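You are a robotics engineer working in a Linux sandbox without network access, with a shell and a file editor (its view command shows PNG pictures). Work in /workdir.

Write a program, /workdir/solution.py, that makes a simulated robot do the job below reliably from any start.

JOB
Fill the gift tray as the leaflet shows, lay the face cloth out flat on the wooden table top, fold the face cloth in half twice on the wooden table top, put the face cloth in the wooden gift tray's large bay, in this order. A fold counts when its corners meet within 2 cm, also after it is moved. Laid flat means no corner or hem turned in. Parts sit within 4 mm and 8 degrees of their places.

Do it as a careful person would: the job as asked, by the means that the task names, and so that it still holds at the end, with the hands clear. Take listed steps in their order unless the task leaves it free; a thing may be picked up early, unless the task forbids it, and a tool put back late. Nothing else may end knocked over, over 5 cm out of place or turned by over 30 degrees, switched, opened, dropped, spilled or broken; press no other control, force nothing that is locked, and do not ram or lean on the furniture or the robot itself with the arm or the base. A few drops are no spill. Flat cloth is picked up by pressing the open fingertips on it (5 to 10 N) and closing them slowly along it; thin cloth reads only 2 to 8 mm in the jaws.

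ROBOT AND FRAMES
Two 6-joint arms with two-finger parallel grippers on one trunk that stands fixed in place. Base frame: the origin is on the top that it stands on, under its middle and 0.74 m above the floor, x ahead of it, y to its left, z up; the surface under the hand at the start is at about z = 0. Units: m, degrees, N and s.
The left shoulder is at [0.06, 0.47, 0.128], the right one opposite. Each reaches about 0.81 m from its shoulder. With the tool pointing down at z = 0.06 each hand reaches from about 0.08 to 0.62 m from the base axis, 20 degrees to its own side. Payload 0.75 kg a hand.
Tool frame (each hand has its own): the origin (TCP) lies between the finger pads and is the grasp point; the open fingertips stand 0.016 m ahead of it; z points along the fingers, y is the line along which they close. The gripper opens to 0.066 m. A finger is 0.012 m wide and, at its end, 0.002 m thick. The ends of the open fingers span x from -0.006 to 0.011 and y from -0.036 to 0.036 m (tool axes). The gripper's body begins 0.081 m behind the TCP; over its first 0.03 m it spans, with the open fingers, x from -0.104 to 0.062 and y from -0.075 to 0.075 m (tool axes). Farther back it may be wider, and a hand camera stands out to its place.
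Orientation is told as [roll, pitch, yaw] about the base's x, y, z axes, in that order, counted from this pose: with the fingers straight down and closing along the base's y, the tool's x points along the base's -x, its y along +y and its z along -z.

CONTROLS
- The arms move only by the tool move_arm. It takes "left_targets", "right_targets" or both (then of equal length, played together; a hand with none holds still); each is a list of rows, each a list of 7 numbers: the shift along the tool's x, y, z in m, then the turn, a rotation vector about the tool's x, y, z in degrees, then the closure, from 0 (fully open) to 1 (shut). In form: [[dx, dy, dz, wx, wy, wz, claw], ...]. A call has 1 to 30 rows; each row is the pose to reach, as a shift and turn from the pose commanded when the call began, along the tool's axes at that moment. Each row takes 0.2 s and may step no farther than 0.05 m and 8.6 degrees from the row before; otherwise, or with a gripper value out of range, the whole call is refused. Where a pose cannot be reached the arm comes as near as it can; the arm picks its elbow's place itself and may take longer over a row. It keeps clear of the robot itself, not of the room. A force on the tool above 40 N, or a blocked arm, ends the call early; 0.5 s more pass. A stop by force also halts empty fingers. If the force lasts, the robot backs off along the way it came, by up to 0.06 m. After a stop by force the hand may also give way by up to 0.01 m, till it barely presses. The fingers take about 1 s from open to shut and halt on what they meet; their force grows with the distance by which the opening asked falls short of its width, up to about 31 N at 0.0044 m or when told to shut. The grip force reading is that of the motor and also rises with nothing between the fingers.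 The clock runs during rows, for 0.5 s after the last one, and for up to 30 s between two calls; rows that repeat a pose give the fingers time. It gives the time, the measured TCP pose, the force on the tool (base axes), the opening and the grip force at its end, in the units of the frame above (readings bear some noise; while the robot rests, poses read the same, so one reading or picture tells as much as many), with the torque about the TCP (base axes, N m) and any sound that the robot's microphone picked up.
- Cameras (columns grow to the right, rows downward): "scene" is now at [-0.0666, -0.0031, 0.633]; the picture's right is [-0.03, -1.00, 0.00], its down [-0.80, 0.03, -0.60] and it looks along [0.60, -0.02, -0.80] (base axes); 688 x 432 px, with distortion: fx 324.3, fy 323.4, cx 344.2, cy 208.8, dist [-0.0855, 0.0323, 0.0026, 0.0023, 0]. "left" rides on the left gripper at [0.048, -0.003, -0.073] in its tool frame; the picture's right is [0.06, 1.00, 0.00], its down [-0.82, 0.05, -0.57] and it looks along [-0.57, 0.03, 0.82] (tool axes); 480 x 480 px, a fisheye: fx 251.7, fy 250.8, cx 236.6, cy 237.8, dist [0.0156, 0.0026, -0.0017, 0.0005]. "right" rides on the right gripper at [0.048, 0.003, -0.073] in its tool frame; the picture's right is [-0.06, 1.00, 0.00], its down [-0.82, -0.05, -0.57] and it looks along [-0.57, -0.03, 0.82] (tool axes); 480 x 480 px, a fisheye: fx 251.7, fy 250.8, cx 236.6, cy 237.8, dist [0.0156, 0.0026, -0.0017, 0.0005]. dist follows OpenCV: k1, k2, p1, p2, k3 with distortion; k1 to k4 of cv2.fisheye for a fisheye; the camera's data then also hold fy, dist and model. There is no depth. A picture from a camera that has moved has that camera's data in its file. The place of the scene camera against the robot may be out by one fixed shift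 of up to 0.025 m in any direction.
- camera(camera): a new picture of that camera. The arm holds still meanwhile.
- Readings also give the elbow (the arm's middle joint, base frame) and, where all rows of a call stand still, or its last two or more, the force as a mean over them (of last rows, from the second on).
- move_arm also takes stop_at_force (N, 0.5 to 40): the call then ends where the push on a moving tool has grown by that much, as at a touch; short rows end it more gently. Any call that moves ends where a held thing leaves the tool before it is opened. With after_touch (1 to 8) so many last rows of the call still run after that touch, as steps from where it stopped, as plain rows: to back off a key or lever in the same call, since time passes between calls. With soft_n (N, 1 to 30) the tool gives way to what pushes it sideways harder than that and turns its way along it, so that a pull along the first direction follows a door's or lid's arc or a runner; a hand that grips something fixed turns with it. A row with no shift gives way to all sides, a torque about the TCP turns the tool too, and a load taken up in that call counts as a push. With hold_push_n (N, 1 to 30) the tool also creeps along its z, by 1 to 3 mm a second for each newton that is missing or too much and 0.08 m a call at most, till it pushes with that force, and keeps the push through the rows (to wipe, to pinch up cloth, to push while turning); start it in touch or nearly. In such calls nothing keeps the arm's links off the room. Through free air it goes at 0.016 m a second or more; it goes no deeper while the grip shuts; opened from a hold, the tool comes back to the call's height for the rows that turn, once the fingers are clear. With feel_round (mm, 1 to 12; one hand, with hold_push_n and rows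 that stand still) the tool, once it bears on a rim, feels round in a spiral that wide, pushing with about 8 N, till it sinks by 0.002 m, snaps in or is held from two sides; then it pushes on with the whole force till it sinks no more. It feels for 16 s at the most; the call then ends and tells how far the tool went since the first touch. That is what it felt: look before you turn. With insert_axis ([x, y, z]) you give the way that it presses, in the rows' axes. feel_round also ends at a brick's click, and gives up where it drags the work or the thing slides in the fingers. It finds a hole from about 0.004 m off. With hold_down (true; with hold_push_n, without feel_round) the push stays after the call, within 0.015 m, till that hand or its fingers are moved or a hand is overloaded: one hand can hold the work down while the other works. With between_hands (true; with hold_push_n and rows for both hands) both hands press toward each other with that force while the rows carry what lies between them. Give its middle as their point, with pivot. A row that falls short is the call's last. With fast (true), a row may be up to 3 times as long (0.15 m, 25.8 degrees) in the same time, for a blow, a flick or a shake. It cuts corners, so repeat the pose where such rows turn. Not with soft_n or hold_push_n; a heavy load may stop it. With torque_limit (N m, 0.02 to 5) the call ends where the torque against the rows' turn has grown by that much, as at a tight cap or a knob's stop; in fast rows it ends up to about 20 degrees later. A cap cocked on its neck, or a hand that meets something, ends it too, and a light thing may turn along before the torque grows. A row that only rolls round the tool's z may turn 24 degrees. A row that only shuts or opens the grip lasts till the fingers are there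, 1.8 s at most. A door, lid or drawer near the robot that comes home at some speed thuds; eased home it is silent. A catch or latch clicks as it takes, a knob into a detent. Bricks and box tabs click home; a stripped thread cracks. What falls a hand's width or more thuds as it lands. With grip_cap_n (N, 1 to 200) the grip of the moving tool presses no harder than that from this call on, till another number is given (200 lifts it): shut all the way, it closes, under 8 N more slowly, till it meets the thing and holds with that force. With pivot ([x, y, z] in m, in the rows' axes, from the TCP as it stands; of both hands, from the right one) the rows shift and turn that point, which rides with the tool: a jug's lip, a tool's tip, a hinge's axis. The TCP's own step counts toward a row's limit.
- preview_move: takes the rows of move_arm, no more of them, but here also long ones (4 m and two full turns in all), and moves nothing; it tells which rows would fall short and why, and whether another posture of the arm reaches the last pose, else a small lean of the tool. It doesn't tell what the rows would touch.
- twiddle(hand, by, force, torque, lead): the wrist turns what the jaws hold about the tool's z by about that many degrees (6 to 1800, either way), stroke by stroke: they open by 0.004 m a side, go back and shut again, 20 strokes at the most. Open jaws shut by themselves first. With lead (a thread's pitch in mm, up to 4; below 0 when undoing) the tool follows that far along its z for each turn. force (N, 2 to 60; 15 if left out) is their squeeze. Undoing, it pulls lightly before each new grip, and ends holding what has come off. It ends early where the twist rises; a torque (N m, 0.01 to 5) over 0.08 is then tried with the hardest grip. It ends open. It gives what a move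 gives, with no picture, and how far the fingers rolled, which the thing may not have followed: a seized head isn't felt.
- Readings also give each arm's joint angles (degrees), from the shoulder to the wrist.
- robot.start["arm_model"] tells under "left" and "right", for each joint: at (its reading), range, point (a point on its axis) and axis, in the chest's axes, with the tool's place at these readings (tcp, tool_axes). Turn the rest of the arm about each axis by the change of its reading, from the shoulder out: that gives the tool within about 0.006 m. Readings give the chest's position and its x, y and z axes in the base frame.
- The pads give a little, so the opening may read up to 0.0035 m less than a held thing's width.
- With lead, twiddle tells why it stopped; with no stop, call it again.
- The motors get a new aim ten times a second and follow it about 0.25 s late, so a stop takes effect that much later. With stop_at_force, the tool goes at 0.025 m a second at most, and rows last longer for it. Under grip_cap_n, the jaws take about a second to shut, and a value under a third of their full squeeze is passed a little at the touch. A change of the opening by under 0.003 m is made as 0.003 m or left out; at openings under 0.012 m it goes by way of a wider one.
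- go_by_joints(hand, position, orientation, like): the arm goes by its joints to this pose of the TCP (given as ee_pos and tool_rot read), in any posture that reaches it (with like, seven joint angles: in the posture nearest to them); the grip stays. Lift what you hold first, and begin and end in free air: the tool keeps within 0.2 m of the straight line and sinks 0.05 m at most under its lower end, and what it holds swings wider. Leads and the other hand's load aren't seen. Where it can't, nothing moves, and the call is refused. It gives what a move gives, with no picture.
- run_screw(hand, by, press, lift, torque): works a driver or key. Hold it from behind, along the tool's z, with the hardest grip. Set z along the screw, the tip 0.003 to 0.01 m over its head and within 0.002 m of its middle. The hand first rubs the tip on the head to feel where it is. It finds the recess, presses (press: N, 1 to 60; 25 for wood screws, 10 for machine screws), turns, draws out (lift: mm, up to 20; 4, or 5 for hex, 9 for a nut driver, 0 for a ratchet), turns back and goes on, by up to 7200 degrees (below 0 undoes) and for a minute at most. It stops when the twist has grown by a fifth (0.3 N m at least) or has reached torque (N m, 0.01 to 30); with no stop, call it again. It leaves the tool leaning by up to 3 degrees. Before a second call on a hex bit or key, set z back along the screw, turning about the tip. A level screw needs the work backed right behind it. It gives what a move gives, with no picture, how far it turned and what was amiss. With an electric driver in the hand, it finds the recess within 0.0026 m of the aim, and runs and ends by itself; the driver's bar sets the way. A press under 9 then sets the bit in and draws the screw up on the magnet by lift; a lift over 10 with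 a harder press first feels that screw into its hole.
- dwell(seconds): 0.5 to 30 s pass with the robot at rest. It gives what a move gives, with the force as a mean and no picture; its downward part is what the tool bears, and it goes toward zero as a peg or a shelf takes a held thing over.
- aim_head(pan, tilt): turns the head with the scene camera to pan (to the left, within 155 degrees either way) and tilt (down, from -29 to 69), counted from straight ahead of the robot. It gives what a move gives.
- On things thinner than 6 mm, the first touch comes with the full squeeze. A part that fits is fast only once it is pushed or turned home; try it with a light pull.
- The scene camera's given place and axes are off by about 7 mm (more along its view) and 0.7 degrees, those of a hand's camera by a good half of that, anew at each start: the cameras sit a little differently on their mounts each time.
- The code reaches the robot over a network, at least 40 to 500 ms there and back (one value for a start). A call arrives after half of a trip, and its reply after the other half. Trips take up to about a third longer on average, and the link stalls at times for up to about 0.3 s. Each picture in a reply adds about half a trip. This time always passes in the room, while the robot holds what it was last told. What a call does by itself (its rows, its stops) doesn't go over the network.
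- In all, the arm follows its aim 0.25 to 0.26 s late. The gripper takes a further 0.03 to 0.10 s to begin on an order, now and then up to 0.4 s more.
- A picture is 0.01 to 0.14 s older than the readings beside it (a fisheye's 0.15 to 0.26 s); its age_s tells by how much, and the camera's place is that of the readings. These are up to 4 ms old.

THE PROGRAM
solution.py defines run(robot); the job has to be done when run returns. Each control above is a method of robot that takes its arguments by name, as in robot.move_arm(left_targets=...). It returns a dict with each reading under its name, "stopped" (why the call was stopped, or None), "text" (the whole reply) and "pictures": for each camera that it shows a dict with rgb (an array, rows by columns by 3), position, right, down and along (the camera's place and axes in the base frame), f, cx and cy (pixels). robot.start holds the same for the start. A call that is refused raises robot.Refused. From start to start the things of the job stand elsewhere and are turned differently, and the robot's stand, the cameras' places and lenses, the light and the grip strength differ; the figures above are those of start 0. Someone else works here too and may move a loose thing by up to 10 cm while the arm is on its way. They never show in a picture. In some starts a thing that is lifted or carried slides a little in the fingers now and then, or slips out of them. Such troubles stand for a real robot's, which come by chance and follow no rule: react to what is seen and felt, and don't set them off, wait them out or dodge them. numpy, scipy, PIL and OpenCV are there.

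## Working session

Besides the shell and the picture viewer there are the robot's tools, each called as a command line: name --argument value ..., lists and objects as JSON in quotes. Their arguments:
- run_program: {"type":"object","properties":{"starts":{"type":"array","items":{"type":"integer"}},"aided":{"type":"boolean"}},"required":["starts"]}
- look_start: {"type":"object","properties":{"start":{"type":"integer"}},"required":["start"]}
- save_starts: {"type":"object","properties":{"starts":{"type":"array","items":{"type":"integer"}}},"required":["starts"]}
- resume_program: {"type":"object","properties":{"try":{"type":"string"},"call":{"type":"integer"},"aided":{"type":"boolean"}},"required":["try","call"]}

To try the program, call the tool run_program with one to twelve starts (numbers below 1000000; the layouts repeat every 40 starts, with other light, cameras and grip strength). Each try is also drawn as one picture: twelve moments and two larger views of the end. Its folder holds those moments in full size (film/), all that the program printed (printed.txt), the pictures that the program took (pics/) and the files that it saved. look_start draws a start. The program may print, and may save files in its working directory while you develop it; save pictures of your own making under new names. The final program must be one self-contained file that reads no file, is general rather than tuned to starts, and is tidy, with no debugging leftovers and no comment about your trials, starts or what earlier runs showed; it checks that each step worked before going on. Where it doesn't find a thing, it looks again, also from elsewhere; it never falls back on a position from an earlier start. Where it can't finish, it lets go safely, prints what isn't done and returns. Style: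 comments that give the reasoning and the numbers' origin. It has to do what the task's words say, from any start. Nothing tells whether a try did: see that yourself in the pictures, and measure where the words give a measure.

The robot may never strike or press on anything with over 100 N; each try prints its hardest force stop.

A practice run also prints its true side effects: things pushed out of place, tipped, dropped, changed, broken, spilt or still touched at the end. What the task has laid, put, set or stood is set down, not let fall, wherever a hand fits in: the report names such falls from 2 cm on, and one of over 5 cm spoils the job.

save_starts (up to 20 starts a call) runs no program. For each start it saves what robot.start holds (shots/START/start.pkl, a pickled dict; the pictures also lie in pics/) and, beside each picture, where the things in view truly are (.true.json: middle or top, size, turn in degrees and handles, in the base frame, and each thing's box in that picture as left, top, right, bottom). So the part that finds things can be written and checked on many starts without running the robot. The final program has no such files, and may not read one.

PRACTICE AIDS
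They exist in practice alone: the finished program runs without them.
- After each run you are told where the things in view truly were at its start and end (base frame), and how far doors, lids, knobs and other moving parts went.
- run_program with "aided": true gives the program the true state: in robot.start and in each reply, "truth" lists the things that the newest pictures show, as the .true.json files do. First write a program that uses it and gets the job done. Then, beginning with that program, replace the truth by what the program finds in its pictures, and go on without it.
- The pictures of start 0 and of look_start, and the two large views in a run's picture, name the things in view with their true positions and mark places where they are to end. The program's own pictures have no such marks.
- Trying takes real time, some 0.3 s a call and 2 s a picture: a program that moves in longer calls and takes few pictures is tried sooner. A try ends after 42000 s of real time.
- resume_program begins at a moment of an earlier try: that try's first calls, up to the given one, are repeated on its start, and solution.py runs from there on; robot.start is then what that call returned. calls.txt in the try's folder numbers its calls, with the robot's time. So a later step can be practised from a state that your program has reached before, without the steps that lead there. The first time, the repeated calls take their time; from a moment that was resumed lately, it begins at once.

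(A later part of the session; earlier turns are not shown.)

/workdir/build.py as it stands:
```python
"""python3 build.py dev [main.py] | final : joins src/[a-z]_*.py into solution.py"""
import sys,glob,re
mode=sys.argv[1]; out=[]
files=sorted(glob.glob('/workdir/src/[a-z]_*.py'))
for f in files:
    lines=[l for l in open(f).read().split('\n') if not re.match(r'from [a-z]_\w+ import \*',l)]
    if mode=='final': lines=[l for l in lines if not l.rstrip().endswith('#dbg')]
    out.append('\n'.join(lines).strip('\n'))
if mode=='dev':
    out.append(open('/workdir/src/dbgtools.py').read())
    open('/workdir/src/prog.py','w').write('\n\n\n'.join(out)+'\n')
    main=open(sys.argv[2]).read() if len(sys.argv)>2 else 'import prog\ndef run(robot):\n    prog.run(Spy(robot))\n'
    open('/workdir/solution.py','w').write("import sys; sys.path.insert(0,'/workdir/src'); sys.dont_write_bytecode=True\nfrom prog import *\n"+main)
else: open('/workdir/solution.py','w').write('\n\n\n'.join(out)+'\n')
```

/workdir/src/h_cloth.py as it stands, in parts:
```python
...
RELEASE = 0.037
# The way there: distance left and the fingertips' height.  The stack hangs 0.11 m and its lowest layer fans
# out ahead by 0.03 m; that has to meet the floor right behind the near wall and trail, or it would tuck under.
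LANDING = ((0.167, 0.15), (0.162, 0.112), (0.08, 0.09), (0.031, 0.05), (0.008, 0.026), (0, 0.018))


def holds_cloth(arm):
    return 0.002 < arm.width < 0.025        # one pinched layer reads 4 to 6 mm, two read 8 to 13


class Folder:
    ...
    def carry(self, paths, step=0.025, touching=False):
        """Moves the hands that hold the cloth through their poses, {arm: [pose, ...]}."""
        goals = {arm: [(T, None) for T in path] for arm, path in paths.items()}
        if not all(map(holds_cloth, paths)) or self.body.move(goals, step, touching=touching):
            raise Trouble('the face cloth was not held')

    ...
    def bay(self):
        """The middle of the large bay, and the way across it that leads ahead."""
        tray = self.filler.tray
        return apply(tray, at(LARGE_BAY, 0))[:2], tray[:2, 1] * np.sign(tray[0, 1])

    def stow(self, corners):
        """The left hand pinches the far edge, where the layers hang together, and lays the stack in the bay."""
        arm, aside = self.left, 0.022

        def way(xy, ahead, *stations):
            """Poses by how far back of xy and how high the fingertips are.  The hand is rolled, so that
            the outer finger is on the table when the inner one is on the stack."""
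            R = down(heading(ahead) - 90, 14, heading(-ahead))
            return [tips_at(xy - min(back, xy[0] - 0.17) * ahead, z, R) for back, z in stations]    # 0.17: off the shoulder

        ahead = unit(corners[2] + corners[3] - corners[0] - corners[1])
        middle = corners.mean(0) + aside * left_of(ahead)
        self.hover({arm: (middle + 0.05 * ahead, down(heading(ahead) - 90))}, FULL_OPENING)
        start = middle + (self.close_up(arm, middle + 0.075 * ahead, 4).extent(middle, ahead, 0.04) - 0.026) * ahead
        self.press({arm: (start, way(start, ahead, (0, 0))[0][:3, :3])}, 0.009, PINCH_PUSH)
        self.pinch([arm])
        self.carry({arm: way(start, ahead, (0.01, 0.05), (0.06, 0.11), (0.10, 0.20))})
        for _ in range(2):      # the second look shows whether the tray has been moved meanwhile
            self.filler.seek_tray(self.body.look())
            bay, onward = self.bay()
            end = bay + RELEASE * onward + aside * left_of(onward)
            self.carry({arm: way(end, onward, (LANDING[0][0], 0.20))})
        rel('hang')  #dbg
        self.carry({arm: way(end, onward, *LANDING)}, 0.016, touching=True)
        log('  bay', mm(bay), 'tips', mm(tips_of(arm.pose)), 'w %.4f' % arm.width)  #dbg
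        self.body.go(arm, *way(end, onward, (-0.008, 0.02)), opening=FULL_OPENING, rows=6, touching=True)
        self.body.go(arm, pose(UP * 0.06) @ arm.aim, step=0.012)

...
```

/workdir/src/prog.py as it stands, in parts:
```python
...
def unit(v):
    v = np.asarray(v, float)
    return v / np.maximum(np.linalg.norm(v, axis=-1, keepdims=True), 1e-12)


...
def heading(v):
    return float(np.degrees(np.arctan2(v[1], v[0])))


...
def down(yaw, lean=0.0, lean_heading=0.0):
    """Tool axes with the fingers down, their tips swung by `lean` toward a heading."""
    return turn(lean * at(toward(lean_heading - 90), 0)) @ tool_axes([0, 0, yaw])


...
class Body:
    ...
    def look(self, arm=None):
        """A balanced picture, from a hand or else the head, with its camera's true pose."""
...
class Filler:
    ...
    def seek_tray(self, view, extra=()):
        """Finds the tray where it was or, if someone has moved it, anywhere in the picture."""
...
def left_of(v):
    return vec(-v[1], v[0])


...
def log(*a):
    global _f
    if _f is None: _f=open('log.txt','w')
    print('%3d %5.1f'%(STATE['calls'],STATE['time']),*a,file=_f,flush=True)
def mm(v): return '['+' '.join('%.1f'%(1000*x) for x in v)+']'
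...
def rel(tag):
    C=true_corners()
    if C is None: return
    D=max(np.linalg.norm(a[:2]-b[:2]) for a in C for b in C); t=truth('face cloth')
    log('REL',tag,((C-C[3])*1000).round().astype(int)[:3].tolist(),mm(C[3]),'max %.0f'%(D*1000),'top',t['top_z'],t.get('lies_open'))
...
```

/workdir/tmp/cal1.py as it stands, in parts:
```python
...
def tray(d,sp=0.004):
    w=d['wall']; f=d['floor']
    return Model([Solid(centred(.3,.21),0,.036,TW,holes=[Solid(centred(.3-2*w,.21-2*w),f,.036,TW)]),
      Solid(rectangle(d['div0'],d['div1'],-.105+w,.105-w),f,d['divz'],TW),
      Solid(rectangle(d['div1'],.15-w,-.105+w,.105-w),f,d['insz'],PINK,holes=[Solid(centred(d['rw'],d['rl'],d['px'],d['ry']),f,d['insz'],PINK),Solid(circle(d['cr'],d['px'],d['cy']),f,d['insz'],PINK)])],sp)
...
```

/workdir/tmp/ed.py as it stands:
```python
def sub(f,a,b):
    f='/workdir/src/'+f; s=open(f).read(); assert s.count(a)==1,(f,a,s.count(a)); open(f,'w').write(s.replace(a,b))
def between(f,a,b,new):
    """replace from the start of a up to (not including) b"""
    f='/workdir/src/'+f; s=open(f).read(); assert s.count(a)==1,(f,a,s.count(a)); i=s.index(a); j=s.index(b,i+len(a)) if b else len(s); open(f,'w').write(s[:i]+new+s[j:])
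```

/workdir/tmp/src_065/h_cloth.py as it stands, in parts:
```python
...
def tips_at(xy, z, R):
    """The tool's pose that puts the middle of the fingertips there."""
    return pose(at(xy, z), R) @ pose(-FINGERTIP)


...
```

```bash
cd /workdir
cat tmp/ed.py; grep -h "TR\|REL" runs/07[1-5]_start21/log.txt | head -40; grep -h "REL hang\|  bay " runs/070_start*/log.txt; cat src/f_parts.py
```

```text
def sub(f,a,b):
    f='/workdir/src/'+f; s=open(f).read(); assert s.count(a)==1,(f,a,s.count(a)); open(f,'w').write(s.replace(a,b))
def between(f,a,b,new):
    """replace from the start of a up to (not including) b"""
    f='/workdir/src/'+f; s=open(f).read(); assert s.count(a)==1,(f,a,s.count(a)); i=s.index(a); j=s.index(b,i+len(a)) if b else len(s); open(f,'w').write(s[:i]+new+s[j:])
237 368.0 REL hang [[-46, 16, 27], [-36, 25, 14], [-14, 17, 10]] [210.0 490.0 94.0] max 49 top 0.249 0.12
239 369.6 TR tips [182.6 440.7 151.4] c0..3 from tips [[-19, 62, 87], [-12, 66, 60], [19, 65, 55], [35, 48, 45]]
241 371.5 TR tips [189.7 441.2 112.1] c0..3 from tips [[-19, 57, 86], [-21, 68, 49], [-6, 67, 17], [17, 45, 27]]
243 373.2 TR tips [214.6 441.2 103.6] c0..3 from tips [[-45, 59, 69], [-44, 70, 30], [-32, 68, 13], [-8, 45, 20]]
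245 374.8 TR tips [244.4 439.0 96.4] c0..3 from tips [[-63, 65, 45], [-63, 74, 30], [-60, 69, 24], [-39, 55, 11]]
247 376.5 TR tips [270.7 438.6 88.2] c0..3 from tips [[-67, 69, 58], [-70, 78, 51], [-72, 72, 45], [-71, 57, 27]]
249 378.6 TR tips [318.4 437.9 48.0] c0..3 from tips [[-79, 62, 32], [-82, 75, 21], [-76, 71, 15], [-78, 57, 9]]
251 380.4 TR tips [340.5 438.0 23.6] c0..3 from tips [[-82, 63, 34], [-90, 75, 22], [-87, 72, 15], [-88, 58, 9]]
253 381.9 TR tips [347.1 437.9 17.3] c0..3 from tips [[-82, 63, 34], [-93, 75, 22], [-90, 72, 15], [-92, 58, 9]]
256 386.2 REL end [[6, 7, 23], [-2, 17, 13], [0, 15, 6]] [245.0 494.0 9.0] max 17 top 0.046 0.27
  3 370.8 TR 7 tips [187.4 437.0 110.3] [[172, 498, 85], [169, 510, 44], [194, 509, 12], [218, 456, 50]]
  3 371.4 TR 10 tips [225.8 437.1 99.5] [[171, 499, 78], [169, 512, 48], [187, 511, 11], [216, 457, 50]]
  3 371.8 TR 12 tips [253.4 435.5 91.4] [[183, 505, 46], [186, 512, 29], [188, 509, 24], [230, 455, 41]]
275 361.2 REL hang [[-55, 18, 38], [-46, 19, 13], [-17, 18, 8]] [208.0 536.0 96.0] max 58 top 0.255 0.12
276 366.0   bay [304.0 468.5] tips [340.3 491.2 18.9] w 0.0137
267 372.3 REL hang [[-42, 5, 17], [-33, 11, 36], [-23, 14, 13]] [210.0 575.0 99.0] max 42 top 0.25 0.12
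268 377.2   bay [310.6 486.8] tips [349.1 509.5 18.8] w 0.0131
249 315.9 REL hang [[-46, 12, 29], [-37, 17, 13], [-18, 16, 9]] [203.0 572.0 94.0] max 48 top 0.249 0.12
250 320.6   bay [308.7 502.6] tips [345.6 524.6 18.4] w 0.0134
254 390.3 REL hang [[-51, 14, 27], [-27, 9, 11], [-11, 10, 8]] [211.0 452.0 96.0] max 53 top 0.25 0.12
255 395.3   bay [314.9 388.1] tips [350.2 412.7 17.3] w 0.0131
237 368.6 REL hang [[-49, 16, 26], [-39, 24, 12], [-19, 17, 8]] [212.0 490.0 94.0] max 52 top 0.249 0.12
238 373.6   bay [316.6 419.6] tips [352.4 441.0 16.7] w 0.0132
283 384.9 REL hang [[-38, 13, 29], [-28, 22, 27], [-8, 14, 9]] [200.0 568.0 97.0] max 40 top 0.259 0.13
284 389.8   bay [305.3 488.9] tips [344.3 509.3 19.6] w 0.0128
287 443.6 REL hang [[-45, 7, 19], [-36, 11, 8], [-12, 8, 7]] [212.0 458.0 94.0] max 46 top 0.249 0.12
288 448.7   bay [307.6 390.8] tips [341.7 410.2 17.7] w 0.0129
301 403.4 REL hang [[-39, 16, 47], [-31, 22, 25], [-23, 8, 6]] [202.0 394.0 96.0] max 42 top 0.258 0.12
302 408.2   bay [314.0 327.0] tips [347.9 349.4 18.5] w 0.0138
291 446.7 REL hang [[-41, 6, 20], [-32, 13, 14], [-10, 9, 9]] [206.0 559.0 94.0] max 41 top 0.248 0.12
292 451.7   bay [307.6 487.1] tips [344.3 508.5 17.6] w 0.0132
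1840 1765.5 REL hang [[-45, 4, 28], [-34, 2, 9], [-13, 4, 6]] [208.0 570.0 94.0] max 45 top 0.247 0.13
1841 1770.4   bay [324.2 488.2] tips [359.6 507.2 17.0] w 0.0137
244 335.5 REL hang [[-34, 11, 35], [-31, 23, 20], [-21, 18, 7]] [200.0 553.0 95.0] max 39 top 0.252 0.12
245 340.4   bay [320.9 483.4] tips [359.3 504.2 18.8] w 0.0140
from e_cal import *
# ----------------------------------------------------------------------------
# Filling the tray, in the leaflet's order: the dish into the oblong pocket, the
# soap onto the dish, the tin into the round pocket, all with their tops up.
# ----------------------------------------------------------------------------
LEAN = 15           # the hand leans back from the leaflet, which stands right behind the parts
GRIP_DEPTH = 0.012  # fingertips below a part's top: they stay clear of the rim that it goes into
GRIP_FORCE = 14     # some twenty times a part's weight, and gentle on the soap
CARRY_HEIGHT = 0.055    # of a part's foot: just over the tray's walls and the other parts
TURN_HEIGHT = 0.125     # of the TCP: it clears a part that has fallen onto others, or carries one any way up
PAST_MIDDLE = 0.007     # a fallen part is held by its middle; fingertips that stop short would squeeze the tin out
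OFF_MIDDLE = 0.018      # so far along a part it may be gripped, where a neighbour leaves no room at its middle
FREE_SPOTS = vec([0.26, 0.03], [0.26, -0.02], [0.34, 0.08])     # on the bare table, where a part can be turned
HAND_BODY = Model([Solid(rectangle(-0.104, 0.062, -0.075, 0.075), -0.111, -0.081, BLACK)], 0.01)    # tool frame


class Part:
    def __init__(self, name, model, size, areas, spot, seat, rim):
        self.name, self.model, self.skin, self.size = name, model, SKINS[model], vec(*size)
        self.width, _, self.height = size
        self.areas = areas                          # of its colour patch, m2
        self.spot, self.seat, self.rim = spot, seat, rim    # its place in the tray; heights of floor and rim there
        self.round = model is TIN
        self.pose = self.last_touched = None        # None while not known


class Filler:
    def __init__(self, body, tray):
        self.body, self.arm, self.tray = body, body.left, tray
        self.dish, self.soap, self.tin = self.parts = [
            Part('soap dish', DISH, (0.0555, 0.085, 0.032), (0.001, 0.014), OBLONG_POCKET, FLOOR, INSERT_TOP),
            Part('soap', SOAP, (0.043, 0.071, 0.026), (0.0004, 0.008), OBLONG_POCKET, FLOOR + SLATS, FLOOR + 0.032),
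            Part('tin', TIN, (0.046, 0.046, 0.034), (0.0003, 0.003), ROUND_POCKET, FLOOR, INSERT_TOP)]
        self.farthest = tray[0, 3] + 0.1    # x of the farthest thing seen: the leaflet stands right behind that
        self.wall = np.inf                  # y of the table's left edge

    # ---- seeing ----

    def others(self, part=None):
        return [(TRAY, self.tray)] + [(p.model, p.pose) for p in self.parts if p is not part and p.pose is not None]

    def move_tray(self, T):
        for part in [p for p in self.parts if self.in_place(p)]:
            part.pose = T @ np.linalg.inv(self.tray) @ part.pose
        self.tray = T

    def track_tray(self, view, extra):
        """Brings the tray's pose up to date, as this very camera sees it."""
        rest = self.others()[1:] + extra
        T, share, count = fit_pose(view, TRAY, self.tray, rest, 0.003, 0.4, 1, (6, 4, 2, 2))
        log('   tray %.2f %d' % (share, count), mmdeg(offset(T, self.tray)))  #dbg
        if share < 0.4 or count < 40:
            self.seek_tray(view, extra) or self.seek_tray(self.body.look())
            return False
        self.move_tray(T)
        return True

    def seek_tray(self, view, extra=()):
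        """Finds the tray where it was or, if someone has moved it, anywhere in the picture."""
        def on_table(T, rest):
            return fit_pose(view, TRAY, levelled(T), rest, (0.005, 0.005, 0.0005), 0.1, 1, (6, 4, 2, 2))

        T, share, _ = on_table(self.tray, self.others()[1:] + list(extra))
        log('   seek tray %.2f' % share, mmdeg(offset(T, self.tray)))  #dbg
        if share < 0.4:
            T = find_tray(view, extra)
            if T is None:
                return False
            T = on_table(T, list(extra))[0]
            log('NOTE tray moved', mmdeg(offset(T, self.tray)))  #dbg
        self.move_tray(T)
        return True

    def place_of(self, part, near):
        """The part's pose in its place, turned as little as may be from the pose `near`."""
        base = self.tray @ pose(at(part.spot, part.seat))
        if part is self.soap and self.in_place(self.dish):
            seen = np.linalg.inv(self.tray) @ self.dish.pose
            base = self.tray @ flat_pose(seen[:2, 3], part.seat, yaw_of(seen))
        spin = yaw_of(np.linalg.inv(base) @ near)
        return base @ pose(np.zeros(3), turn(UP * (spin if part.round else 180 * round(spin / 180))))

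    def in_place(self, part):
        """Seated, with a margin to the 4 mm and 8 degrees that are allowed."""
        if part.pose is None:
            return False
        d = offset(part.pose, self.place_of(part, part.pose))
        return np.linalg.norm(d[:2]) < 0.0032 and abs(d[2]) < 0.0025 and np.linalg.norm(d[3:]) < 5

    def find(self, view, part, extra=()):
        T, share = search(view, part.model, part.areas, [0] if part.round else range(0, 180, 15),
                          self.others(part) + list(extra), z=0.006, tilt=6, rise=0.008, where=self.is_near)
        log('find', part.name, '%.2f' % share, None if T is None else mm(T[:3, 3]))  #dbg
        if share < 0.45 or not -0.015 < T[2, 3] < 0.065:
            return None
        self.farthest = max(self.farthest, T[0, 3])
        return T

    def is_near(self, xy):
        """Whether that is on the table before the arm; what seems to lie beyond is a picture on the leaflet."""
        return xy[0] > 0.13 and xy[1] < self.wall and np.linalg.norm(xy - self.arm.shoulder[:2]) < 0.58

    def survey(self):
        """Looks with the head for the tray and for the upright parts that are not yet in it.  Gives that view."""
        park(self.body, self.arm)
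        view = self.body.look()
        self.seek_tray(view)
        for table in blobs(view, view.mask(is_wood), 0, 0.3, 9)[:1]:
            self.wall = table[np.abs(table[:, 0] - self.tray[0, 3]) < 0.15, 1].max()
        log('wall %.3f' % self.wall)  #dbg
        for part in [p for p in self.parts if not self.in_place(p)]:
            part.pose = None
            part.pose = self.find(view, part)
        return view

    def locate(self, part):
        """Finds a lost part in any attitude.  The hand looks from three sides at each patch of its
        colours that the head shows, beginning near where it was touched last, and at that spot too."""
        head = self.survey()
        part.pose, level = None, 0.045      # its middle is from 0.013 (on the table) to 0.075 (on the soap) high
        last = self.tray[:2, 3] if part.last_touched is None else part.last_touched
        own = cv2.resize(part.skin.evidence(head, self.others())[..., :-1].max(-1), head.rgb.shape[1::-1])
        spots = [patch.mean(0) for patch in blobs(head, (own > 0.2).astype(np.uint8), level, 0.0002, 0.014)]
        log('locate', part.name, mm(last), [mm(xy) for xy in filter(self.is_near, spots)])  #dbg
        for xy in sorted(filter(self.is_near, spots), key=lambda xy: np.linalg.norm(xy - last))[:4] + [last]:
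            views, scenes = [head], [self.others()]
            for yaw in heading(xy - self.arm.shoulder[:2]) + vec(-110, 0, 110):
                # The hand's body stands out by up to 0.13 m: that keeps it off the trunk and the wall.
                station = np.clip(xy - 0.06 * toward(yaw), (0.19, -1), (self.farthest, self.wall - 0.14))
                if self.arm.reaches(pose(at(station, TURN_HEIGHT), down(yaw))):
                    self.travel(pose(at(station, TURN_HEIGHT), down(yaw)), TURN_HEIGHT, opening=FULL_OPENING)
                    views.append(self.body.look(self.arm))
                    scenes.append(self.others() + self.arm.fingers(views[-1].tool))
            T, agreement = part.skin.locate(views, scenes, at(xy, level))
            note_located(self, part, views, T, agreement)  #dbg
            if agreement > 0.35 and len(views) > 2 and apply(T, part.skin.middle)[2] > 0.008:
                part.pose = T
                return
        raise Trouble('the %s was not found' % part.name)

    def follow(self, view, part, guess, reach):
        """Fits the part near where it should be.  None if it isn't there."""
        rest = self.others(part) + self.arm.fingers(view.tool)
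        spin = 0.01 if part.round else 4
        best = fit_pose(view, part.model, guess, rest, 0.004, 4, spin)
        if best[1] < 0.6:
            spins = [0] if part.round else [0, -12, 12]
            start = match(view, part.model, [guess @ pose(np.zeros(3), turn(UP * a)) for a in spins], rest, reach)[0]
            best = max(best, fit_pose(view, part.model, start, rest, 0.008, 8, 2 * spin, (14, 10, 6, 4, 2, 2)),
                       key=lambda result: result[1])
        log('   see', part.name, '%.2f %d' % best[1:], mmdeg(offset(best[0], guess)), 'tilt %.1f' % tilt_of(best[0])); keep(view, [(part.model, best[0])] + rest, part.name, (0, 1))  #dbg
        return best[0] if best[1] > 0.45 and best[2] > 20 else None

    # ---- picking ----

    def clearance(self, tool, opening, part):
        """Least gap between the hand and what is around: things, the table, the wall and the leaflet."""
        points = apply(tool, np.vstack([finger_model(opening, -0.025, 0.016).points, HAND_BODY.points]))
        gaps = [s.gaps(apply(np.linalg.inv(T), points)) for model, T in self.others(part) for s in model.solids]
        x, y, z = points.T
        return np.min(gaps + [z, self.wall - y, max(self.farthest, tool[0, 3]) + 0.09 - x])

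    def choose_grip(self, part, opening):
        """The tool's pose in the part's frame: across its width, where the fingers have room."""
        outward = heading(part.pose[:3, 3] - self.arm.shoulder)
        grips = []
        spins, shifts = (range(0, 360, 15), [0]) if part.round else ((90, 270), (0, OFF_MIDDLE, -OFF_MIDDLE))
        for spin, shift, lean in itertools.product(spins, shifts, (LEAN, 25, 5)):
            grip = tips_at((0, shift), part.height - GRIP_DEPTH, down(spin, lean, spin))
            tool = part.pose @ grip
            if all(self.arm.reaches(pose(UP * z) @ tool) for z in (0, 0.08)):
                awkward = (abs(wrap(heading(-tool[:2, 0]) - outward / 2)) + 4 * abs(lean - LEAN) + 100 * (shift != 0)
                           + 0.2 * np.linalg.norm(offset(tool, self.arm.aim)[3:]))
                grips.append((min(self.clearance(tool, opening, part), 0.006) - 0.00004 * awkward, grip))
        if not grips:
            raise Trouble('the %s is out of reach' % part.name)
        return max(grips, key=lambda g: g[0])[1]

    def travel(self, T, height, **options):
        """Up to `height` (of the TCP), across, and down to T."""
        here = self.arm.aim
        return self.body.go(self.arm, pose(UP * max(0, height - here[2, 3])) @ here,
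                            pose(UP * max(0, height - T[2, 3])) @ T, T, **options)

    def pick(self, part):
        """Takes the part.  Gives its pose in the tool frame, or None if it wasn't there to be taken."""
        body, arm = self.body, self.arm
        opening = min(part.width + 0.012, FULL_OPENING)
        # Look from 6 cm above, then with the fingertips just over its top, till it lies between them.
        rise = 0.065
        for _ in range(6):
            if rise > 0.05:
                grip = self.choose_grip(part, opening)
                self.travel(pose(UP * rise) @ part.pose @ grip, 0.10, opening=opening)
            else:
                body.go(arm, pose(rise * part.pose[:3, 2]) @ part.pose @ grip)
                body.settle([arm])
            view = body.look(arm)
            before, part.pose = part.pose, self.follow(view, part, part.pose, 30)
            if part.pose is None:
                part.pose, rise = self.find(view, part, arm.fingers(view.tool)), 0.065
                if part.pose is None:
                    return None
                continue
            d = offset(part.pose @ grip, before @ grip)
            if rise < 0.05 and np.linalg.norm(d[:3]) < 0.003 and np.linalg.norm(d[3:]) < 5:
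                break
            if np.linalg.norm(d[:3]) < 0.02:
                grip, rise = self.choose_grip(part, opening) if rise > 0.05 else grip, GRIP_DEPTH + 0.012
        else:
            return None
        return self.grasp(part, part.pose @ grip, part.width)

    def grasp(self, part, tool, width):
        """Comes down round the part and shuts the jaws.  Gives its pose in the tool frame, or None."""
        body, arm = self.body, self.arm
        for force in (8, 10):       # the joints' friction can pass for a touch, but hardly twice
            stopped = body.go(arm, tool, step=0.005, stop_at_force=force)
            if not stopped or np.linalg.norm(offset(arm.pose, tool)[:3]) < 0.004:
                body.grip([arm], 0, grip_cap_n=GRIP_FORCE)
                break
        if not self.holds(width):
            self.let_go(width)
            return None
        held, part.pose = np.linalg.inv(arm.pose) @ part.pose, None
        held[1, 3] -= apply(held, part.skin.middle)[1]      # the jaws have centred it
        return held

    def holds(self, width):
        return abs(self.arm.width - width + 0.001) < 0.004      # the pads give, so it reads a little less

    def let_go(self, width):
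        self.body.grip([self.arm], max(width + 0.011, self.arm.width))
        self.body.go(self.arm, pose(UP * 0.05) @ self.arm.pose, step=0.012)

    # ---- placing ----

    def see_held(self, part, held):
        """The held part and the tray in one picture, so that the camera's own errors drop out."""
        if not self.holds(part.width):
            return None
        view = self.body.look(self.arm)
        T = self.follow(view, part, view.tool @ held, 40)
        if T is not None:
            held = np.linalg.inv(view.tool) @ T
        self.tray_seen = self.track_tray(view, [(part.model, view.tool @ held)] + self.arm.fingers(view.tool))
        return held

    def lower(self, seat):
        """Down to the touch.  The joints' friction scatters the hand by more than the clearance,
        so a part that the rim holds up is stirred about under a light push till it slips in."""
        body, arm = self.body, self.arm
        body.go(arm, seat, step=0.0025, stop_at_force=5, touching=True)
        for angle in (0, 90):
            if arm.pose[2, 3] > seat[2, 3] + 0.0045:
                aside = 0.0035 * at(toward(yaw_of(self.tray) + 90 + angle), 0)
                body.go(arm, *[pose(k * aside + 0.001 * UP) @ seat for k in (1, -1, 0)], step=0.002, touching=True)

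    def put(self, part, held):
        """Sets the held part into its place and lets go.  Gives its pose then, or None if it got lost."""
        body, arm = self.body, self.arm
        # It is turned so that the hand ends up facing ahead, as near as the part's symmetry allows.
        ahead = pose(np.zeros(3), down(0, LEAN)) @ held
        bias = np.zeros(3)

        def tool_at(z):
            return pose(bias + UP * (z - part.seat)) @ self.place_of(part, ahead) @ np.linalg.inv(held)

        z = over = CARRY_HEIGHT + 0.01 * (part is not self.dish)
        hover = part.rim + 0.003
        self.travel(tool_at(over), tool_at(over)[2, 3], step=0.025)
        for _ in range(16):
            held = self.see_held(part, held)
            if held is None:
                return None
            d = offset(arm.pose @ held, self.place_of(part, arm.pose @ held))
            log('put', part.name, mmdeg(d), mm(bias))  #dbg
            if z < hover:
                highest = apply(arm.pose @ held, part.model.solids[0].low)[:, 2].max() - self.tray[2, 3]
                if np.linalg.norm(d[:2]) < 0.005 and highest < part.rim - 0.002:
                    break
                # Caught on the rim, it tips toward the side where there is room.
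                tipped = at((arm.pose @ held)[:2, 2] - self.tray[:2, 2], 0)
                bias = np.clip(bias + np.clip(tipped / 0.04, -1, 1) * 0.001, -0.003, 0.003)
            if z == hover and self.tray_seen and np.linalg.norm((d[:3] - bias)[:2]) < 0.0015 and np.linalg.norm(d[3:]) < 2:
                z = part.seat - 0.002       # aimed a little low, to make sure of the touch
                self.lower(tool_at(z))
            else:
                z = hover if self.tray_seen else over
                body.go(arm, tool_at(z), step=0.012)
                body.settle([arm], 0.001, 5)
        else:
            body.go(arm, pose(-UP * 0.06) @ arm.aim, step=0.004, stop_at_force=5, touching=True)
        part.pose = arm.pose @ held
        self.let_go(part.width)
        view = body.look(arm)
        self.track_tray(view, arm.fingers(view.tool))
        return self.follow(view, part, part.pose, 30)

    # ---- setting a fallen part upright ----

    def ways_to_turn(self, part):
        """Grips on the part, each with its best way down.  Gives a cost, counted in turns that are left to
        do, the tool's pose, the width in the jaws, and the tool's lean and the part's height at the end."""
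        for spin in range(0, 360, 15) if part.round else (0, 180):
            x, y, z, middle = (part.pose @ pose(UP * part.height / 2, turn(UP * spin)))[:3].T
            # Which way may be up, how tall the part stands then, and how many turns that is from upright.
            stands = list(zip((z, y, -y, -z, x, -x), part.size[[2, 1, 1, 2, 0, 0]], (0, 1, 1, 2, 2, 2)))
            jaws = [(way, width) for way, width in ((x, part.width), (z, part.height), (-z, part.height)) if abs(way[2]) < 0.72]
            shifts = [0 * y] + [OFF_MIDDLE * y, -OFF_MIDDLE * y] * (not part.round)
            shifts += [0.013 * UP] * int(not part.round or abs(z[2]) > 0.9)     # a shallow grip, above the tray's wall
            for (closing, width), shift, lean in itertools.product(jaws, shifts, (0, -20, 20, -40, 50)):
                fingers = turn(-lean * closing) @ unit(closing * closing[2] - UP)
                R = np.column_stack([np.cross(closing, fingers), closing, fingers])
                ends = [(left, heading(-up @ R[:, ::-2]), tall) for up, tall, left in stands if abs(up @ closing) < 0.5]
                # Beyond these leans the hand's body would meet the table.
                left, end_lean, tall = min(end for end in ends if -42 < end[1] < 52)
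                yield (left + 1.5 * shift.any() + abs(closing[2]) + 0.003 * (abs(lean) + abs(end_lean)),
                       pose(middle + shift + PAST_MIDDLE * fingers, R) @ pose(-FINGERTIP), width, end_lean, tall)

    def plan_turn(self, part):
        """The tool's pose and the jaws' width for the grip, and its pose for setting the part down on
        a free spot, that bring it nearest to upright."""
        def cost(tool, width):      # a millimetre too little room weighs as much as another turn
            if not all(self.arm.reaches(pose(UP * z) @ tool) for z in (0, TURN_HEIGHT - tool[2, 3])):
                return np.inf
            room = min(self.clearance(tool, min(width + play, FULL_OPENING), part) for play in (0.016, 0.004))
            return 1000 * max(0.003 - room, 0) + 40 * max(0.012 - room, 0) + 0.001 * abs(self.arm.joints(tool)[5])

        def free_radius(xy):        # a leaning hand needs 0.17 m
            return min(0.17, *[np.linalg.norm(apply(T, model.points)[:, :2] - xy, axis=1).min() for model, T in self.others(part)])

        _, tool, width, lean, tall = min(self.ways_to_turn(part), key=lambda way: way[0] + cost(*way[1:3]))
        if np.isinf(cost(tool, width)):
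            raise Trouble('the %s is out of reach' % part.name)
        # Leaning along the arm would straighten the wrist, so the part's width is laid along the arm.
        xy = max(FREE_SPOTS, key=free_radius)
        yaws = heading(xy - self.arm.shoulder[:2]) + vec(90, -90, 90 * (width == part.width))
        middle = apply(np.linalg.inv(tool) @ part.pose, UP * part.height / 2)
        ends = [pose(at(xy, tall / 2), down(yaw, lean, yaw)) @ pose(-middle) for yaw in yaws]
        log('plan turn', part.name, 'cost %.2f+%.2f' % (_, cost(tool, width)), 'tilt %.0f' % tilt_of(part.pose), 'tool tilt %.0f' % (180 - tilt_of(tool)), 'w', width, 'end lean %.0f' % lean, xy)  #dbg
        return tool, width, min(ends, key=lambda end: cost(end, width))

    def turn_up(self, part):
        """Takes a part that leans or has fallen over, turns it by up to a right angle and sets it down."""
        body, arm = self.body, self.arm

        def go_over(T, rise, **options):      # on the way between two leans the fingers point down
            high = [pose(at(P[:2, 3], TURN_HEIGHT), P[:3, :3]) for P in (arm.aim, T)]
            plumb = [pose(P[:3, 3], down(heading(P[:2, 1]) - 90)) for P in high]
            if body.go(arm, high[0], *plumb, high[1], pose(UP * rise) @ T, step=0.025, **options):
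                raise Trouble('the %s could not be turned' % part.name)
            body.settle([arm], 0.0015, 4)

        tool, width, end = self.plan_turn(part)
        top = apply(part.pose, part.model.points)[:, 2].max()
        go_over(tool, top + 0.02 - tips_of(tool)[2], opening=width + 0.016)
        if self.grasp(part, tool, width) is not None:
            note_part(self, part, 'grasped')  #dbg
            go_over(end, 0.012)
            for force in (6, 7):
                if tips_of(arm.pose)[2] > tips_of(end)[2] + 0.003:
                    body.go(arm, pose(-UP * 0.002) @ end, step=0.003, stop_at_force=force, touching=True)
            note_part(self, part, 'down')  #dbg
            self.let_go(width + 0.005)
        part.pose = None
        go_over(pose(at(tips_of(arm.pose), TURN_HEIGHT), down(heading(arm.aim[:2, 1]) - 90)), 0)

    # ---- the whole ----

    def inspect(self):
        """A look from the hand into the tray, to see whether its parts are still in place."""
        x, y = self.tray[:2, 3]
        self.travel(pose((x - 0.02, y, 0.19), down(0)), 0.19)
        view = self.body.look(self.arm)
        if not any(self.track_tray(view, self.arm.fingers(view.tool)) for _ in range(2)):
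            raise Trouble('the gift tray was not found')
        for part in (self.tin, self.soap, self.dish):
            if self.in_place(part) and not (part is self.dish and self.in_place(self.soap)):    # the soap hides the dish
                seen = self.follow(view, part, part.pose, 10)
                log('INSPECT', part.name, None if seen is None else mmdeg(offset(seen, self.place_of(part, seen))))  #dbg
                # From up here it is seen to some 2 mm and 3 degrees only.
                if seen is None or np.linalg.norm(offset(seen, part.pose) / np.repeat((0.004, 7), 3)) > 1:
                    part.pose = seen

    def handle(self, part):
        """Brings a part whose pose is known one step on: upright, or else into its place."""
        placed = None
        try:
            if tilt_of(part.pose) > 20:
                self.turn_up(part)
            else:
                held = self.pick(part)
                placed = None if held is None else self.put(part, held)
                log('RESULT', part.name, None if placed is None else mmdeg(offset(placed, self.place_of(part, placed))))  #dbg
        finally:
            part.pose, part.last_touched = placed, tips_of(self.arm.pose)[:2]

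    def advance(self):
        """Takes the next step that the first missing part needs.  True once none is missing."""
        for part in [p for p in self.parts if not self.in_place(p)][:1]:
            if part.pose is None:
                self.locate(part)
            self.handle(part)
            if all(map(self.in_place, self.parts)):
                self.inspect()
        return all(map(self.in_place, self.parts))

    def fill(self):
        if not self.body.persist(self.advance, 16):     # without any trouble it takes three steps
            raise Trouble('not in its place: the ' + ', the '.join(p.name for p in self.parts if not self.in_place(p)))
```

```bash
cd /workdir/tmp && cp -r ../src src_075 && python3 - <<'E'
from ed import *
sub('h_cloth.py',"LANDING = ((0.167, 0.15), (0.162, 0.112), (0.08, 0.09), (0.031, 0.05), (0.008, 0.026), (0, 0.018))",
"ROLL = 14       # of the hand, so that the outer finger is on the table when the inner one is on the stack\nLANDING = ((0.175, 0.15, 45), (0.175, 0.112, 45), (0.08, 0.09, 30), (0.031, 0.05, ROLL), (0.008, 0.026, ROLL), (0, 0.018, ROLL))")
between('h_cloth.py','''            """Poses by how far back of xy''','''        ahead = unit(corners[2] + corners[3] - corners[0] - corners[1])''','''            """Poses by how far back of xy and how high the fingertips are, and how far they are swung back."""
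            return [tips_at(xy - min(back, xy[0] - 0.17) * ahead, z,     # 0.17: off the shoulder
                            down(heading(ahead) - 90, roll, heading(-ahead))) for back, z, roll in stations]

''')
sub('h_cloth.py',"way(start, ahead, (0, 0))","way(start, ahead, (0, 0, ROLL))")
sub('h_cloth.py',"way(start, ahead, (0.01, 0.05), (0.06, 0.11), (0.10, 0.20))","way(start, ahead, (0.01, 0.05, ROLL), (0.06, 0.11, ROLL), (0.10, 0.20, ROLL))")
sub('h_cloth.py',"(LANDING[0][0], 0.20))","(LANDING[0][0], 0.20, ROLL))")
sub('h_cloth.py',"way(end, onward, (-0.008, 0.02))","way(end, onward, (-0.008, 0.02, ROLL))")
E
cd .. && python3 build.py dev tmp/main_q.py && cat > tmp/queue.txt <<'E'
stow(robot,'070_start21',True)
E
python3 -c "
import pickle;s=pickle.load(open('shots/0/start.pkl','rb'));print(s['arm_model']['left'])"
```

```text
{'at': [11.1, 1.38, 0.0, 80.31, 0.09, 99.16, 11.05], 'range': [[-175.0, 175.0], [-104.0, 70.0], [0.0, 0.0], [2.0, 178.0], [-175.0, 175.0], [-105.0, 126.0], [-175.0, 175.0]], 'point': [[0.06, 0.47, -0.048], [0.06, 0.47, 0.0], [0.06, 0.47, 0.0], [0.1255, 0.4572, 0.2985], [0.3197, 0.4191, 0.3274], [0.4168, 0.4, 0.3419], [0.4153, 0.4002, 0.2371]], 'axis': [[0.0, 0.0, -1.0], [0.1925, 0.9813, 0.0], [0.0, 0.0, 0.0], [0.1925, 0.9813, 0.0], [-0.971, 0.1904, -0.1445], [0.1927, 0.9813, -0.0015], [0.0149, -0.0014, 0.9999]], 'slides': [False, False, False, False, False, False, False], 'tcp': [0.4139, 0.4003, 0.1421], 'tool_axes': [[-0.9999, 0.0003, 0.0141], [0.0003, 1.0, 0.0014], [-0.0141, 0.0014, -0.9999]]}
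```

resume_program --try "070_start21" --call 220 --aided true

```text
start 21: the program ran to its end; ended at 387 s after 36 calls; force stops 0; side effects: none; picture: runs/076_start21/film.png
truly, at the start (base frame, m): wooden gift tray middle [0.312, 0.37, 0.018], turned -91.0 degrees; slatted soap dish middle [0.486, 0.485, 0.024], turned -90.0 degrees; blossom bath soap middle [0.486, 0.395, 0.021], turned -90.0 degrees; hand balm tin middle [0.473, 0.274, 0.025], turned -45.0 degrees; face cloth middle [0.463, -0.382, 0.007], its own corners [[0.467, -0.433, 0.008], [0.652, -0.47, 0.024], [0.374, -0.383, 0.008], [0.3, -0.264, 0.003]], 62% lying open; wooden table top top [0.346, 0.07, 0.0], turned -90.0 degrees; wooden gift tray's large bay top [0.313, 0.417, 0.006], turned -91.0 degrees; gift board middle [0.486, 0.4, 0.004], turned -90.0 degrees; bath gift leaflet middle [0.636, 0.5, 0.133], turned -90.0 degrees
truly, at the end (base frame, m): wooden gift tray middle [0.312, 0.37, 0.018], turned -91.0 degrees; slatted soap dish middle [0.345, 0.269, 0.022], turned -92.0 degrees; blossom bath soap middle [0.345, 0.268, 0.045], turned -92.0 degrees; hand balm tin middle [0.253, 0.272, 0.023], turned -27.0 degrees; face cloth middle [0.304, 0.424, 0.019], its own corners [[0.253, 0.503, 0.032], [0.243, 0.511, 0.022], [0.245, 0.508, 0.016], [0.243, 0.493, 0.009]], 27% lying open; wooden table top top [0.346, 0.07, 0.0], turned -90.0 degrees; wooden gift tray's large bay top [0.313, 0.417, 0.006], turned -91.0 degrees; gift board middle [0.486, 0.4, 0.004], turned -90.0 degrees; bath gift leaflet middle [0.636, 0.5, 0.133], turned -90.0 degrees; microwave door middle [0.346, -0.854, 0.311], turned to 0.0 degrees (shut 0.0, open 100.0)
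truly, parts that move: microwave door turns from 0 (shut) to 100 (open) degrees: 0 at the start, 0 to 0 on the way, 0 at the end
```

```bash
cd /workdir && grep -h "TR\|REL\|GAVE" $(ls -d runs/* | tail -1)/log.txt
```

```text
237 368.4 REL hang [[-48, 17, 28], [-38, 26, 14], [-14, 18, 9]] [202.0 489.0 93.0] max 51 top 0.249 0.12
239 370.2 TR tips [174.4 439.8 149.8] c0..3 from tips [[-15, 63, 86], [2, 62, 62], [6, 59, 57], [39, 44, 43]]
241 372.1 TR tips [176.5 441.4 111.1] c0..3 from tips [[-16, 58, 95], [-6, 61, 51], [-1, 62, 43], [26, 47, 12]]
243 373.7 TR tips [205.7 441.2 103.7] c0..3 from tips [[-35, 57, 82], [-38, 62, 22], [-21, 62, 8], [-5, 47, 2]]
245 375.4 TR tips [240.3 439.6 95.6] c0..3 from tips [[-59, 64, 40], [-59, 68, 23], [-58, 64, 14], [-39, 48, 3]]
247 377.1 TR tips [270.6 439.5 88.3] c0..3 from tips [[-66, 68, 57], [-72, 75, 49], [-76, 69, 44], [-78, 54, 31]]
249 379.2 TR tips [318.8 437.8 48.5] c0..3 from tips [[-76, 66, 31], [-78, 75, 22], [-76, 71, 15], [-79, 56, 9]]
251 381.0 TR tips [339.3 438.3 23.1] c0..3 from tips [[-79, 66, 33], [-89, 75, 22], [-86, 72, 16], [-90, 57, 9]]
253 382.5 TR tips [346.4 438.5 17.2] c0..3 from tips [[-80, 66, 33], [-92, 75, 22], [-90, 72, 16], [-93, 57, 9]]
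256 386.7 REL end [[10, 10, 23], [0, 18, 13], [2, 15, 7]] [243.0 493.0 9.0] max 18 top 0.048 0.27
```

```bash
cd /workdir && cat tmp/pp.py; ls runs/076_start21/pics runs/076_start21/film
```

```text
import sys,glob,cv2,numpy as np,os
sys.path.insert(0,'/workdir/src')
from prog import *
# pp.py cols H run:call[,call] ... : raw pictures by call number
cols,H=int(sys.argv[1]),int(sys.argv[2]); ims=[]
for spec in sys.argv[3:]:
    run,calls=spec.split(':'); R=records(run+'/../'+run if False else run) if False else None
    f=open('/workdir/runs/%s/rec.pkl'%run,'rb'); R=[]
    while True:
        try: R.append(pickle.load(f))
        except EOFError: break
    for c in calls.split(','):
        c=int(c); c=min((i for i in range(1,len(R)) if R[i][0]=='camera'),key=lambda i:abs(i-c))
        (name,p),=[(n,p) for n,p in R[c][2]['pictures'].items() if n==R[c][1]['camera']]
        im=np.asarray(p['rgb'],np.uint8)[:,:,::-1].copy(); v=View(p)
        if name=='scene':
            m=cv2.morphologyEx(balance(v).mask(is_purple),cv2.MORPH_OPEN,np.ones((3,3))); ys,xs=np.nonzero(m); x,y=int(np.median(xs)),int(np.median(ys)); r=110
            im=cv2.copyMakeBorder(im,r,r,r,r,0)[y:y+2*r,x:x+2*r]
        else: im=cv2.rotate(im,cv2.ROTATE_180)[::-1,::-1].copy()
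        im=cv2.resize(im,(H,H),interpolation=cv2.INTER_CUBIC); cv2.putText(im,'%s %d %s'%(run[-7:].split('t')[-1],c,name),(4,16),0,.55,(0,255,255),2); ims.append(im)
while len(ims)%cols: ims.append(np.zeros_like(ims[0]))
cv2.imwrite('/workdir/tmp/m.png',np.vstack([np.hstack(ims[i:i+cols]) for i in range(0,len(ims),cols)]))
runs/076_start21/film:
00_338s.png
01_338s.png
02_362s.png
03_367s.png
04_371s.png
05_372s.png
06_376s.png
07_377s.png
08_379s.png
09_381s.png
10_387s.png
11_387s.png

runs/076_start21/pics:
259_scene.json
259_scene.png
262_left.json
262_left.png
274_scene.json
274_scene.png
276_scene.json
276_scene.png
279_scene.json
279_scene.png
281_scene.json
281_scene.png
283_scene.json
283_scene.png
285_scene.json
285_scene.png
287_scene.json
287_scene.png
289_scene.json
289_scene.png
291_scene.json
291_scene.png
293_scene.json
293_scene.png
296_scene.json
296_scene.png
```

View /workdir/runs/076_start21/film.png

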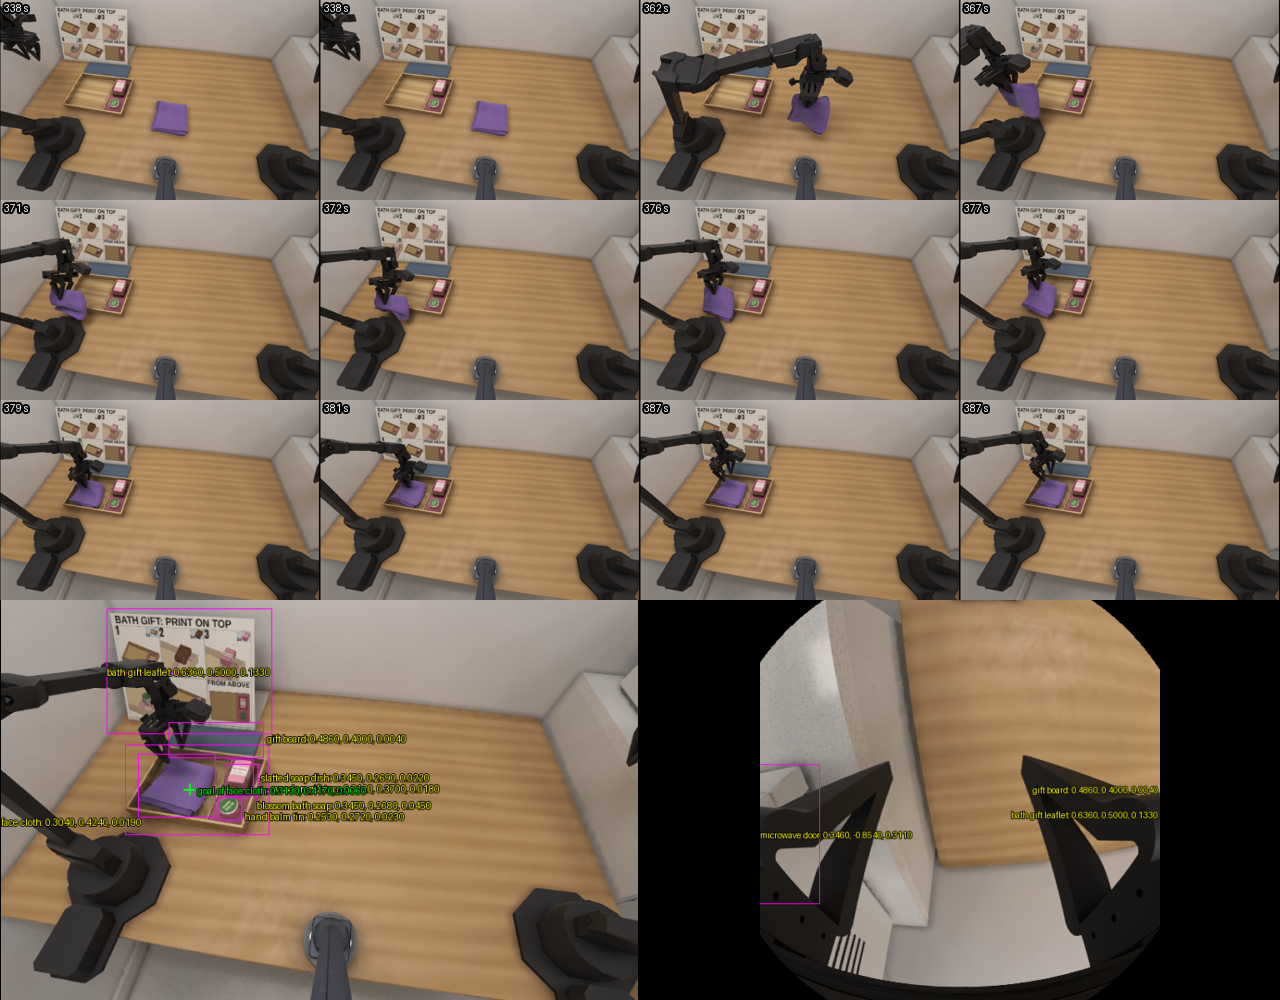

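```bash
cd /workdir/tmp && cp src_075/h_cloth.py ../src/h_cloth.py && python3 - <<'E'
from ed import *
between('h_cloth.py',"# The way there: distance left","\n\ndef holds_cloth",'''# The way there: distance left and the fingertips' height.  The stack hangs 0.11 m, and its lowest layer fans
# out onward by 0.035 m and would tuck under; so it comes down outside the tray, whose wall then combs it back.
LANDING = ((0.205, 0.20), (0.205, 0.122), (0.16, 0.112), (0.08, 0.09), (0.031, 0.05), (0.008, 0.026), (0, 0.018))
''')
sub('h_cloth.py',"tips_at(xy - min(back, xy[0] - 0.17) * ahead, z, R) for back, z in stations]    # 0.17: off the shoulder","tips_at(xy - back * ahead, z, R) for back, z in stations]")
between('h_cloth.py',"        for _ in range(2):      # the second look shows","        log('  bay', mm(bay)",'''        # There is more room beyond the tray than before it, so the stack goes round the parts and comes in from there.
        self.carry({arm: way(start + (0.12, 0.03), left_of(ahead), (0, 0.20))})
        for _ in range(2):      # the second look shows whether the tray has been moved meanwhile
            self.filler.seek_tray(self.body.look())
            bay, onward = self.bay()
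            end = bay + RELEASE * onward + aside * left_of(onward)
            self.carry({arm: way(end, onward, LANDING[0])})
        rel('hang')  #dbg
        self.carry({arm: way(end, onward, *LANDING[1:])}, 0.016, touching=True)
''')
sub('h_cloth.py','''and the way across it that leads ahead."""''','''and the way across it that leads toward the robot."""''')
sub('h_cloth.py',"tray[:2, 1] * np.sign(tray[0, 1])","-tray[:2, 1] * np.sign(tray[0, 1])")
E
cd .. && python3 build.py dev tmp/main_q.py && cat > tmp/queue.txt <<'E'
stow(robot,'070_start21',True)
stow(robot,'070_start21',False)
E
```

```text
(no output)
```

resume_program --try "070_start21" --call 220 --aided true

```text
start 21: the program ran to its end; ended at 390 s after 36 calls; force stops 0; side effects: none; picture: runs/077_start21/film.png
truly, at the start (base frame, m): wooden gift tray middle [0.312, 0.37, 0.018], turned -91.0 degrees; slatted soap dish middle [0.486, 0.485, 0.024], turned -90.0 degrees; blossom bath soap middle [0.486, 0.395, 0.021], turned -90.0 degrees; hand balm tin middle [0.473, 0.274, 0.025], turned -45.0 degrees; face cloth middle [0.463, -0.382, 0.007], its own corners [[0.467, -0.433, 0.008], [0.652, -0.47, 0.024], [0.374, -0.383, 0.008], [0.3, -0.264, 0.003]], 62% lying open; wooden table top top [0.346, 0.07, 0.0], turned -90.0 degrees; wooden gift tray's large bay top [0.313, 0.417, 0.006], turned -91.0 degrees; gift board middle [0.486, 0.4, 0.004], turned -90.0 degrees; bath gift leaflet middle [0.636, 0.5, 0.133], turned -90.0 degrees
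truly, at the end (base frame, m): wooden gift tray middle [0.312, 0.37, 0.018], turned -91.0 degrees; slatted soap dish middle [0.345, 0.269, 0.022], turned -92.0 degrees; blossom bath soap middle [0.345, 0.268, 0.045], turned -92.0 degrees; hand balm tin middle [0.253, 0.272, 0.023], turned -27.0 degrees; face cloth middle [0.316, 0.403, 0.02], its own corners [[0.364, 0.324, 0.034], [0.369, 0.313, 0.033], [0.369, 0.316, 0.025], [0.376, 0.333, 0.009]], 26% lying open; wooden table top top [0.346, 0.07, 0.0], turned -90.0 degrees; wooden gift tray's large bay top [0.313, 0.417, 0.006], turned -91.0 degrees; gift board middle [0.486, 0.4, 0.004], turned -90.0 degrees; microwave door middle [0.346, -0.854, 0.311], turned to 0.0 degrees (shut 0.0, open 100.0); bath gift leaflet middle [0.636, 0.5, 0.133], turned -90.0 degrees
truly, parts that move: microwave door turns from 0 (shut) to 100 (open) degrees: 0 at the start, 0 to 0 on the way, 0 at the end
```

```bash
cd /workdir && grep -h "TR\|REL\|GAVE\|seek" $(ls -d runs/* | tail -1)/log.txt; grep "REL step2" runs/070_start21/log.txt
```

```text
234 364.6    seek tray 0.68 [0.3 -0.2 -0.0](0.0 -0.2 -0.0)
236 368.8    seek tray 0.69 [0.0 -0.1 -0.1](-0.0 -0.0 0.0)
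237 370.4 REL hang [[45, -56, 40], [37, -63, 25], [17, -48, 16]] [450.0 377.0 89.0] max 73 top 0.252 0.12
239 372.2 TR tips [482.3 388.9 123.2] c0..3 from tips [[19, -71, 49], [11, -79, 34], [-11, -63, 24], [-31, -17, 11]]
241 374.1 TR tips [439.7 391.3 112.0] c0..3 from tips [[22, -70, 38], [17, -78, 24], [4, -65, 14], [6, -18, 11]]
243 375.7 TR tips [412.4 391.9 106.2] c0..3 from tips [[34, -71, 36], [30, -80, 21], [22, -69, 12], [32, -19, 11]]
245 377.6 TR tips [387.7 391.4 99.2] c0..3 from tips [[49, -70, 37], [47, -80, 23], [45, -70, 14], [54, -17, 11]]
247 379.2 TR tips [361.5 392.5 92.5] c0..3 from tips [[61, -75, 49], [63, -86, 42], [65, -78, 36], [72, -27, 14]]
249 381.2 TR tips [311.6 392.3 54.2] c0..3 from tips [[77, -65, 31], [79, -75, 31], [76, -72, 22], [83, -50, 9]]
251 383.1 TR tips [289.2 393.5 30.0] c0..3 from tips [[78, -68, 35], [81, -80, 33], [81, -76, 24], [88, -59, 9]]
253 384.5 TR tips [281.4 393.6 22.8] c0..3 from tips [[77, -68, 35], [84, -80, 33], [84, -77, 24], [92, -59, 9]]
256 389.0 REL end [[-12, -9, 25], [-7, -20, 24], [-7, -17, 16]] [376.0 333.0 9.0] max 21 top 0.053 0.26
220 338.0 REL step2 [[0, 4, 19], [-6, 15, 11], [-5, 8, 5]] [163.0 66.0 3.0] max 16 top 0.043 0.27
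```

```bash
cd /workdir && python3 tmp/pp.py 4 320 077_start21:14,16,19,21,27,29,33,36
```

```text
(no output)
```

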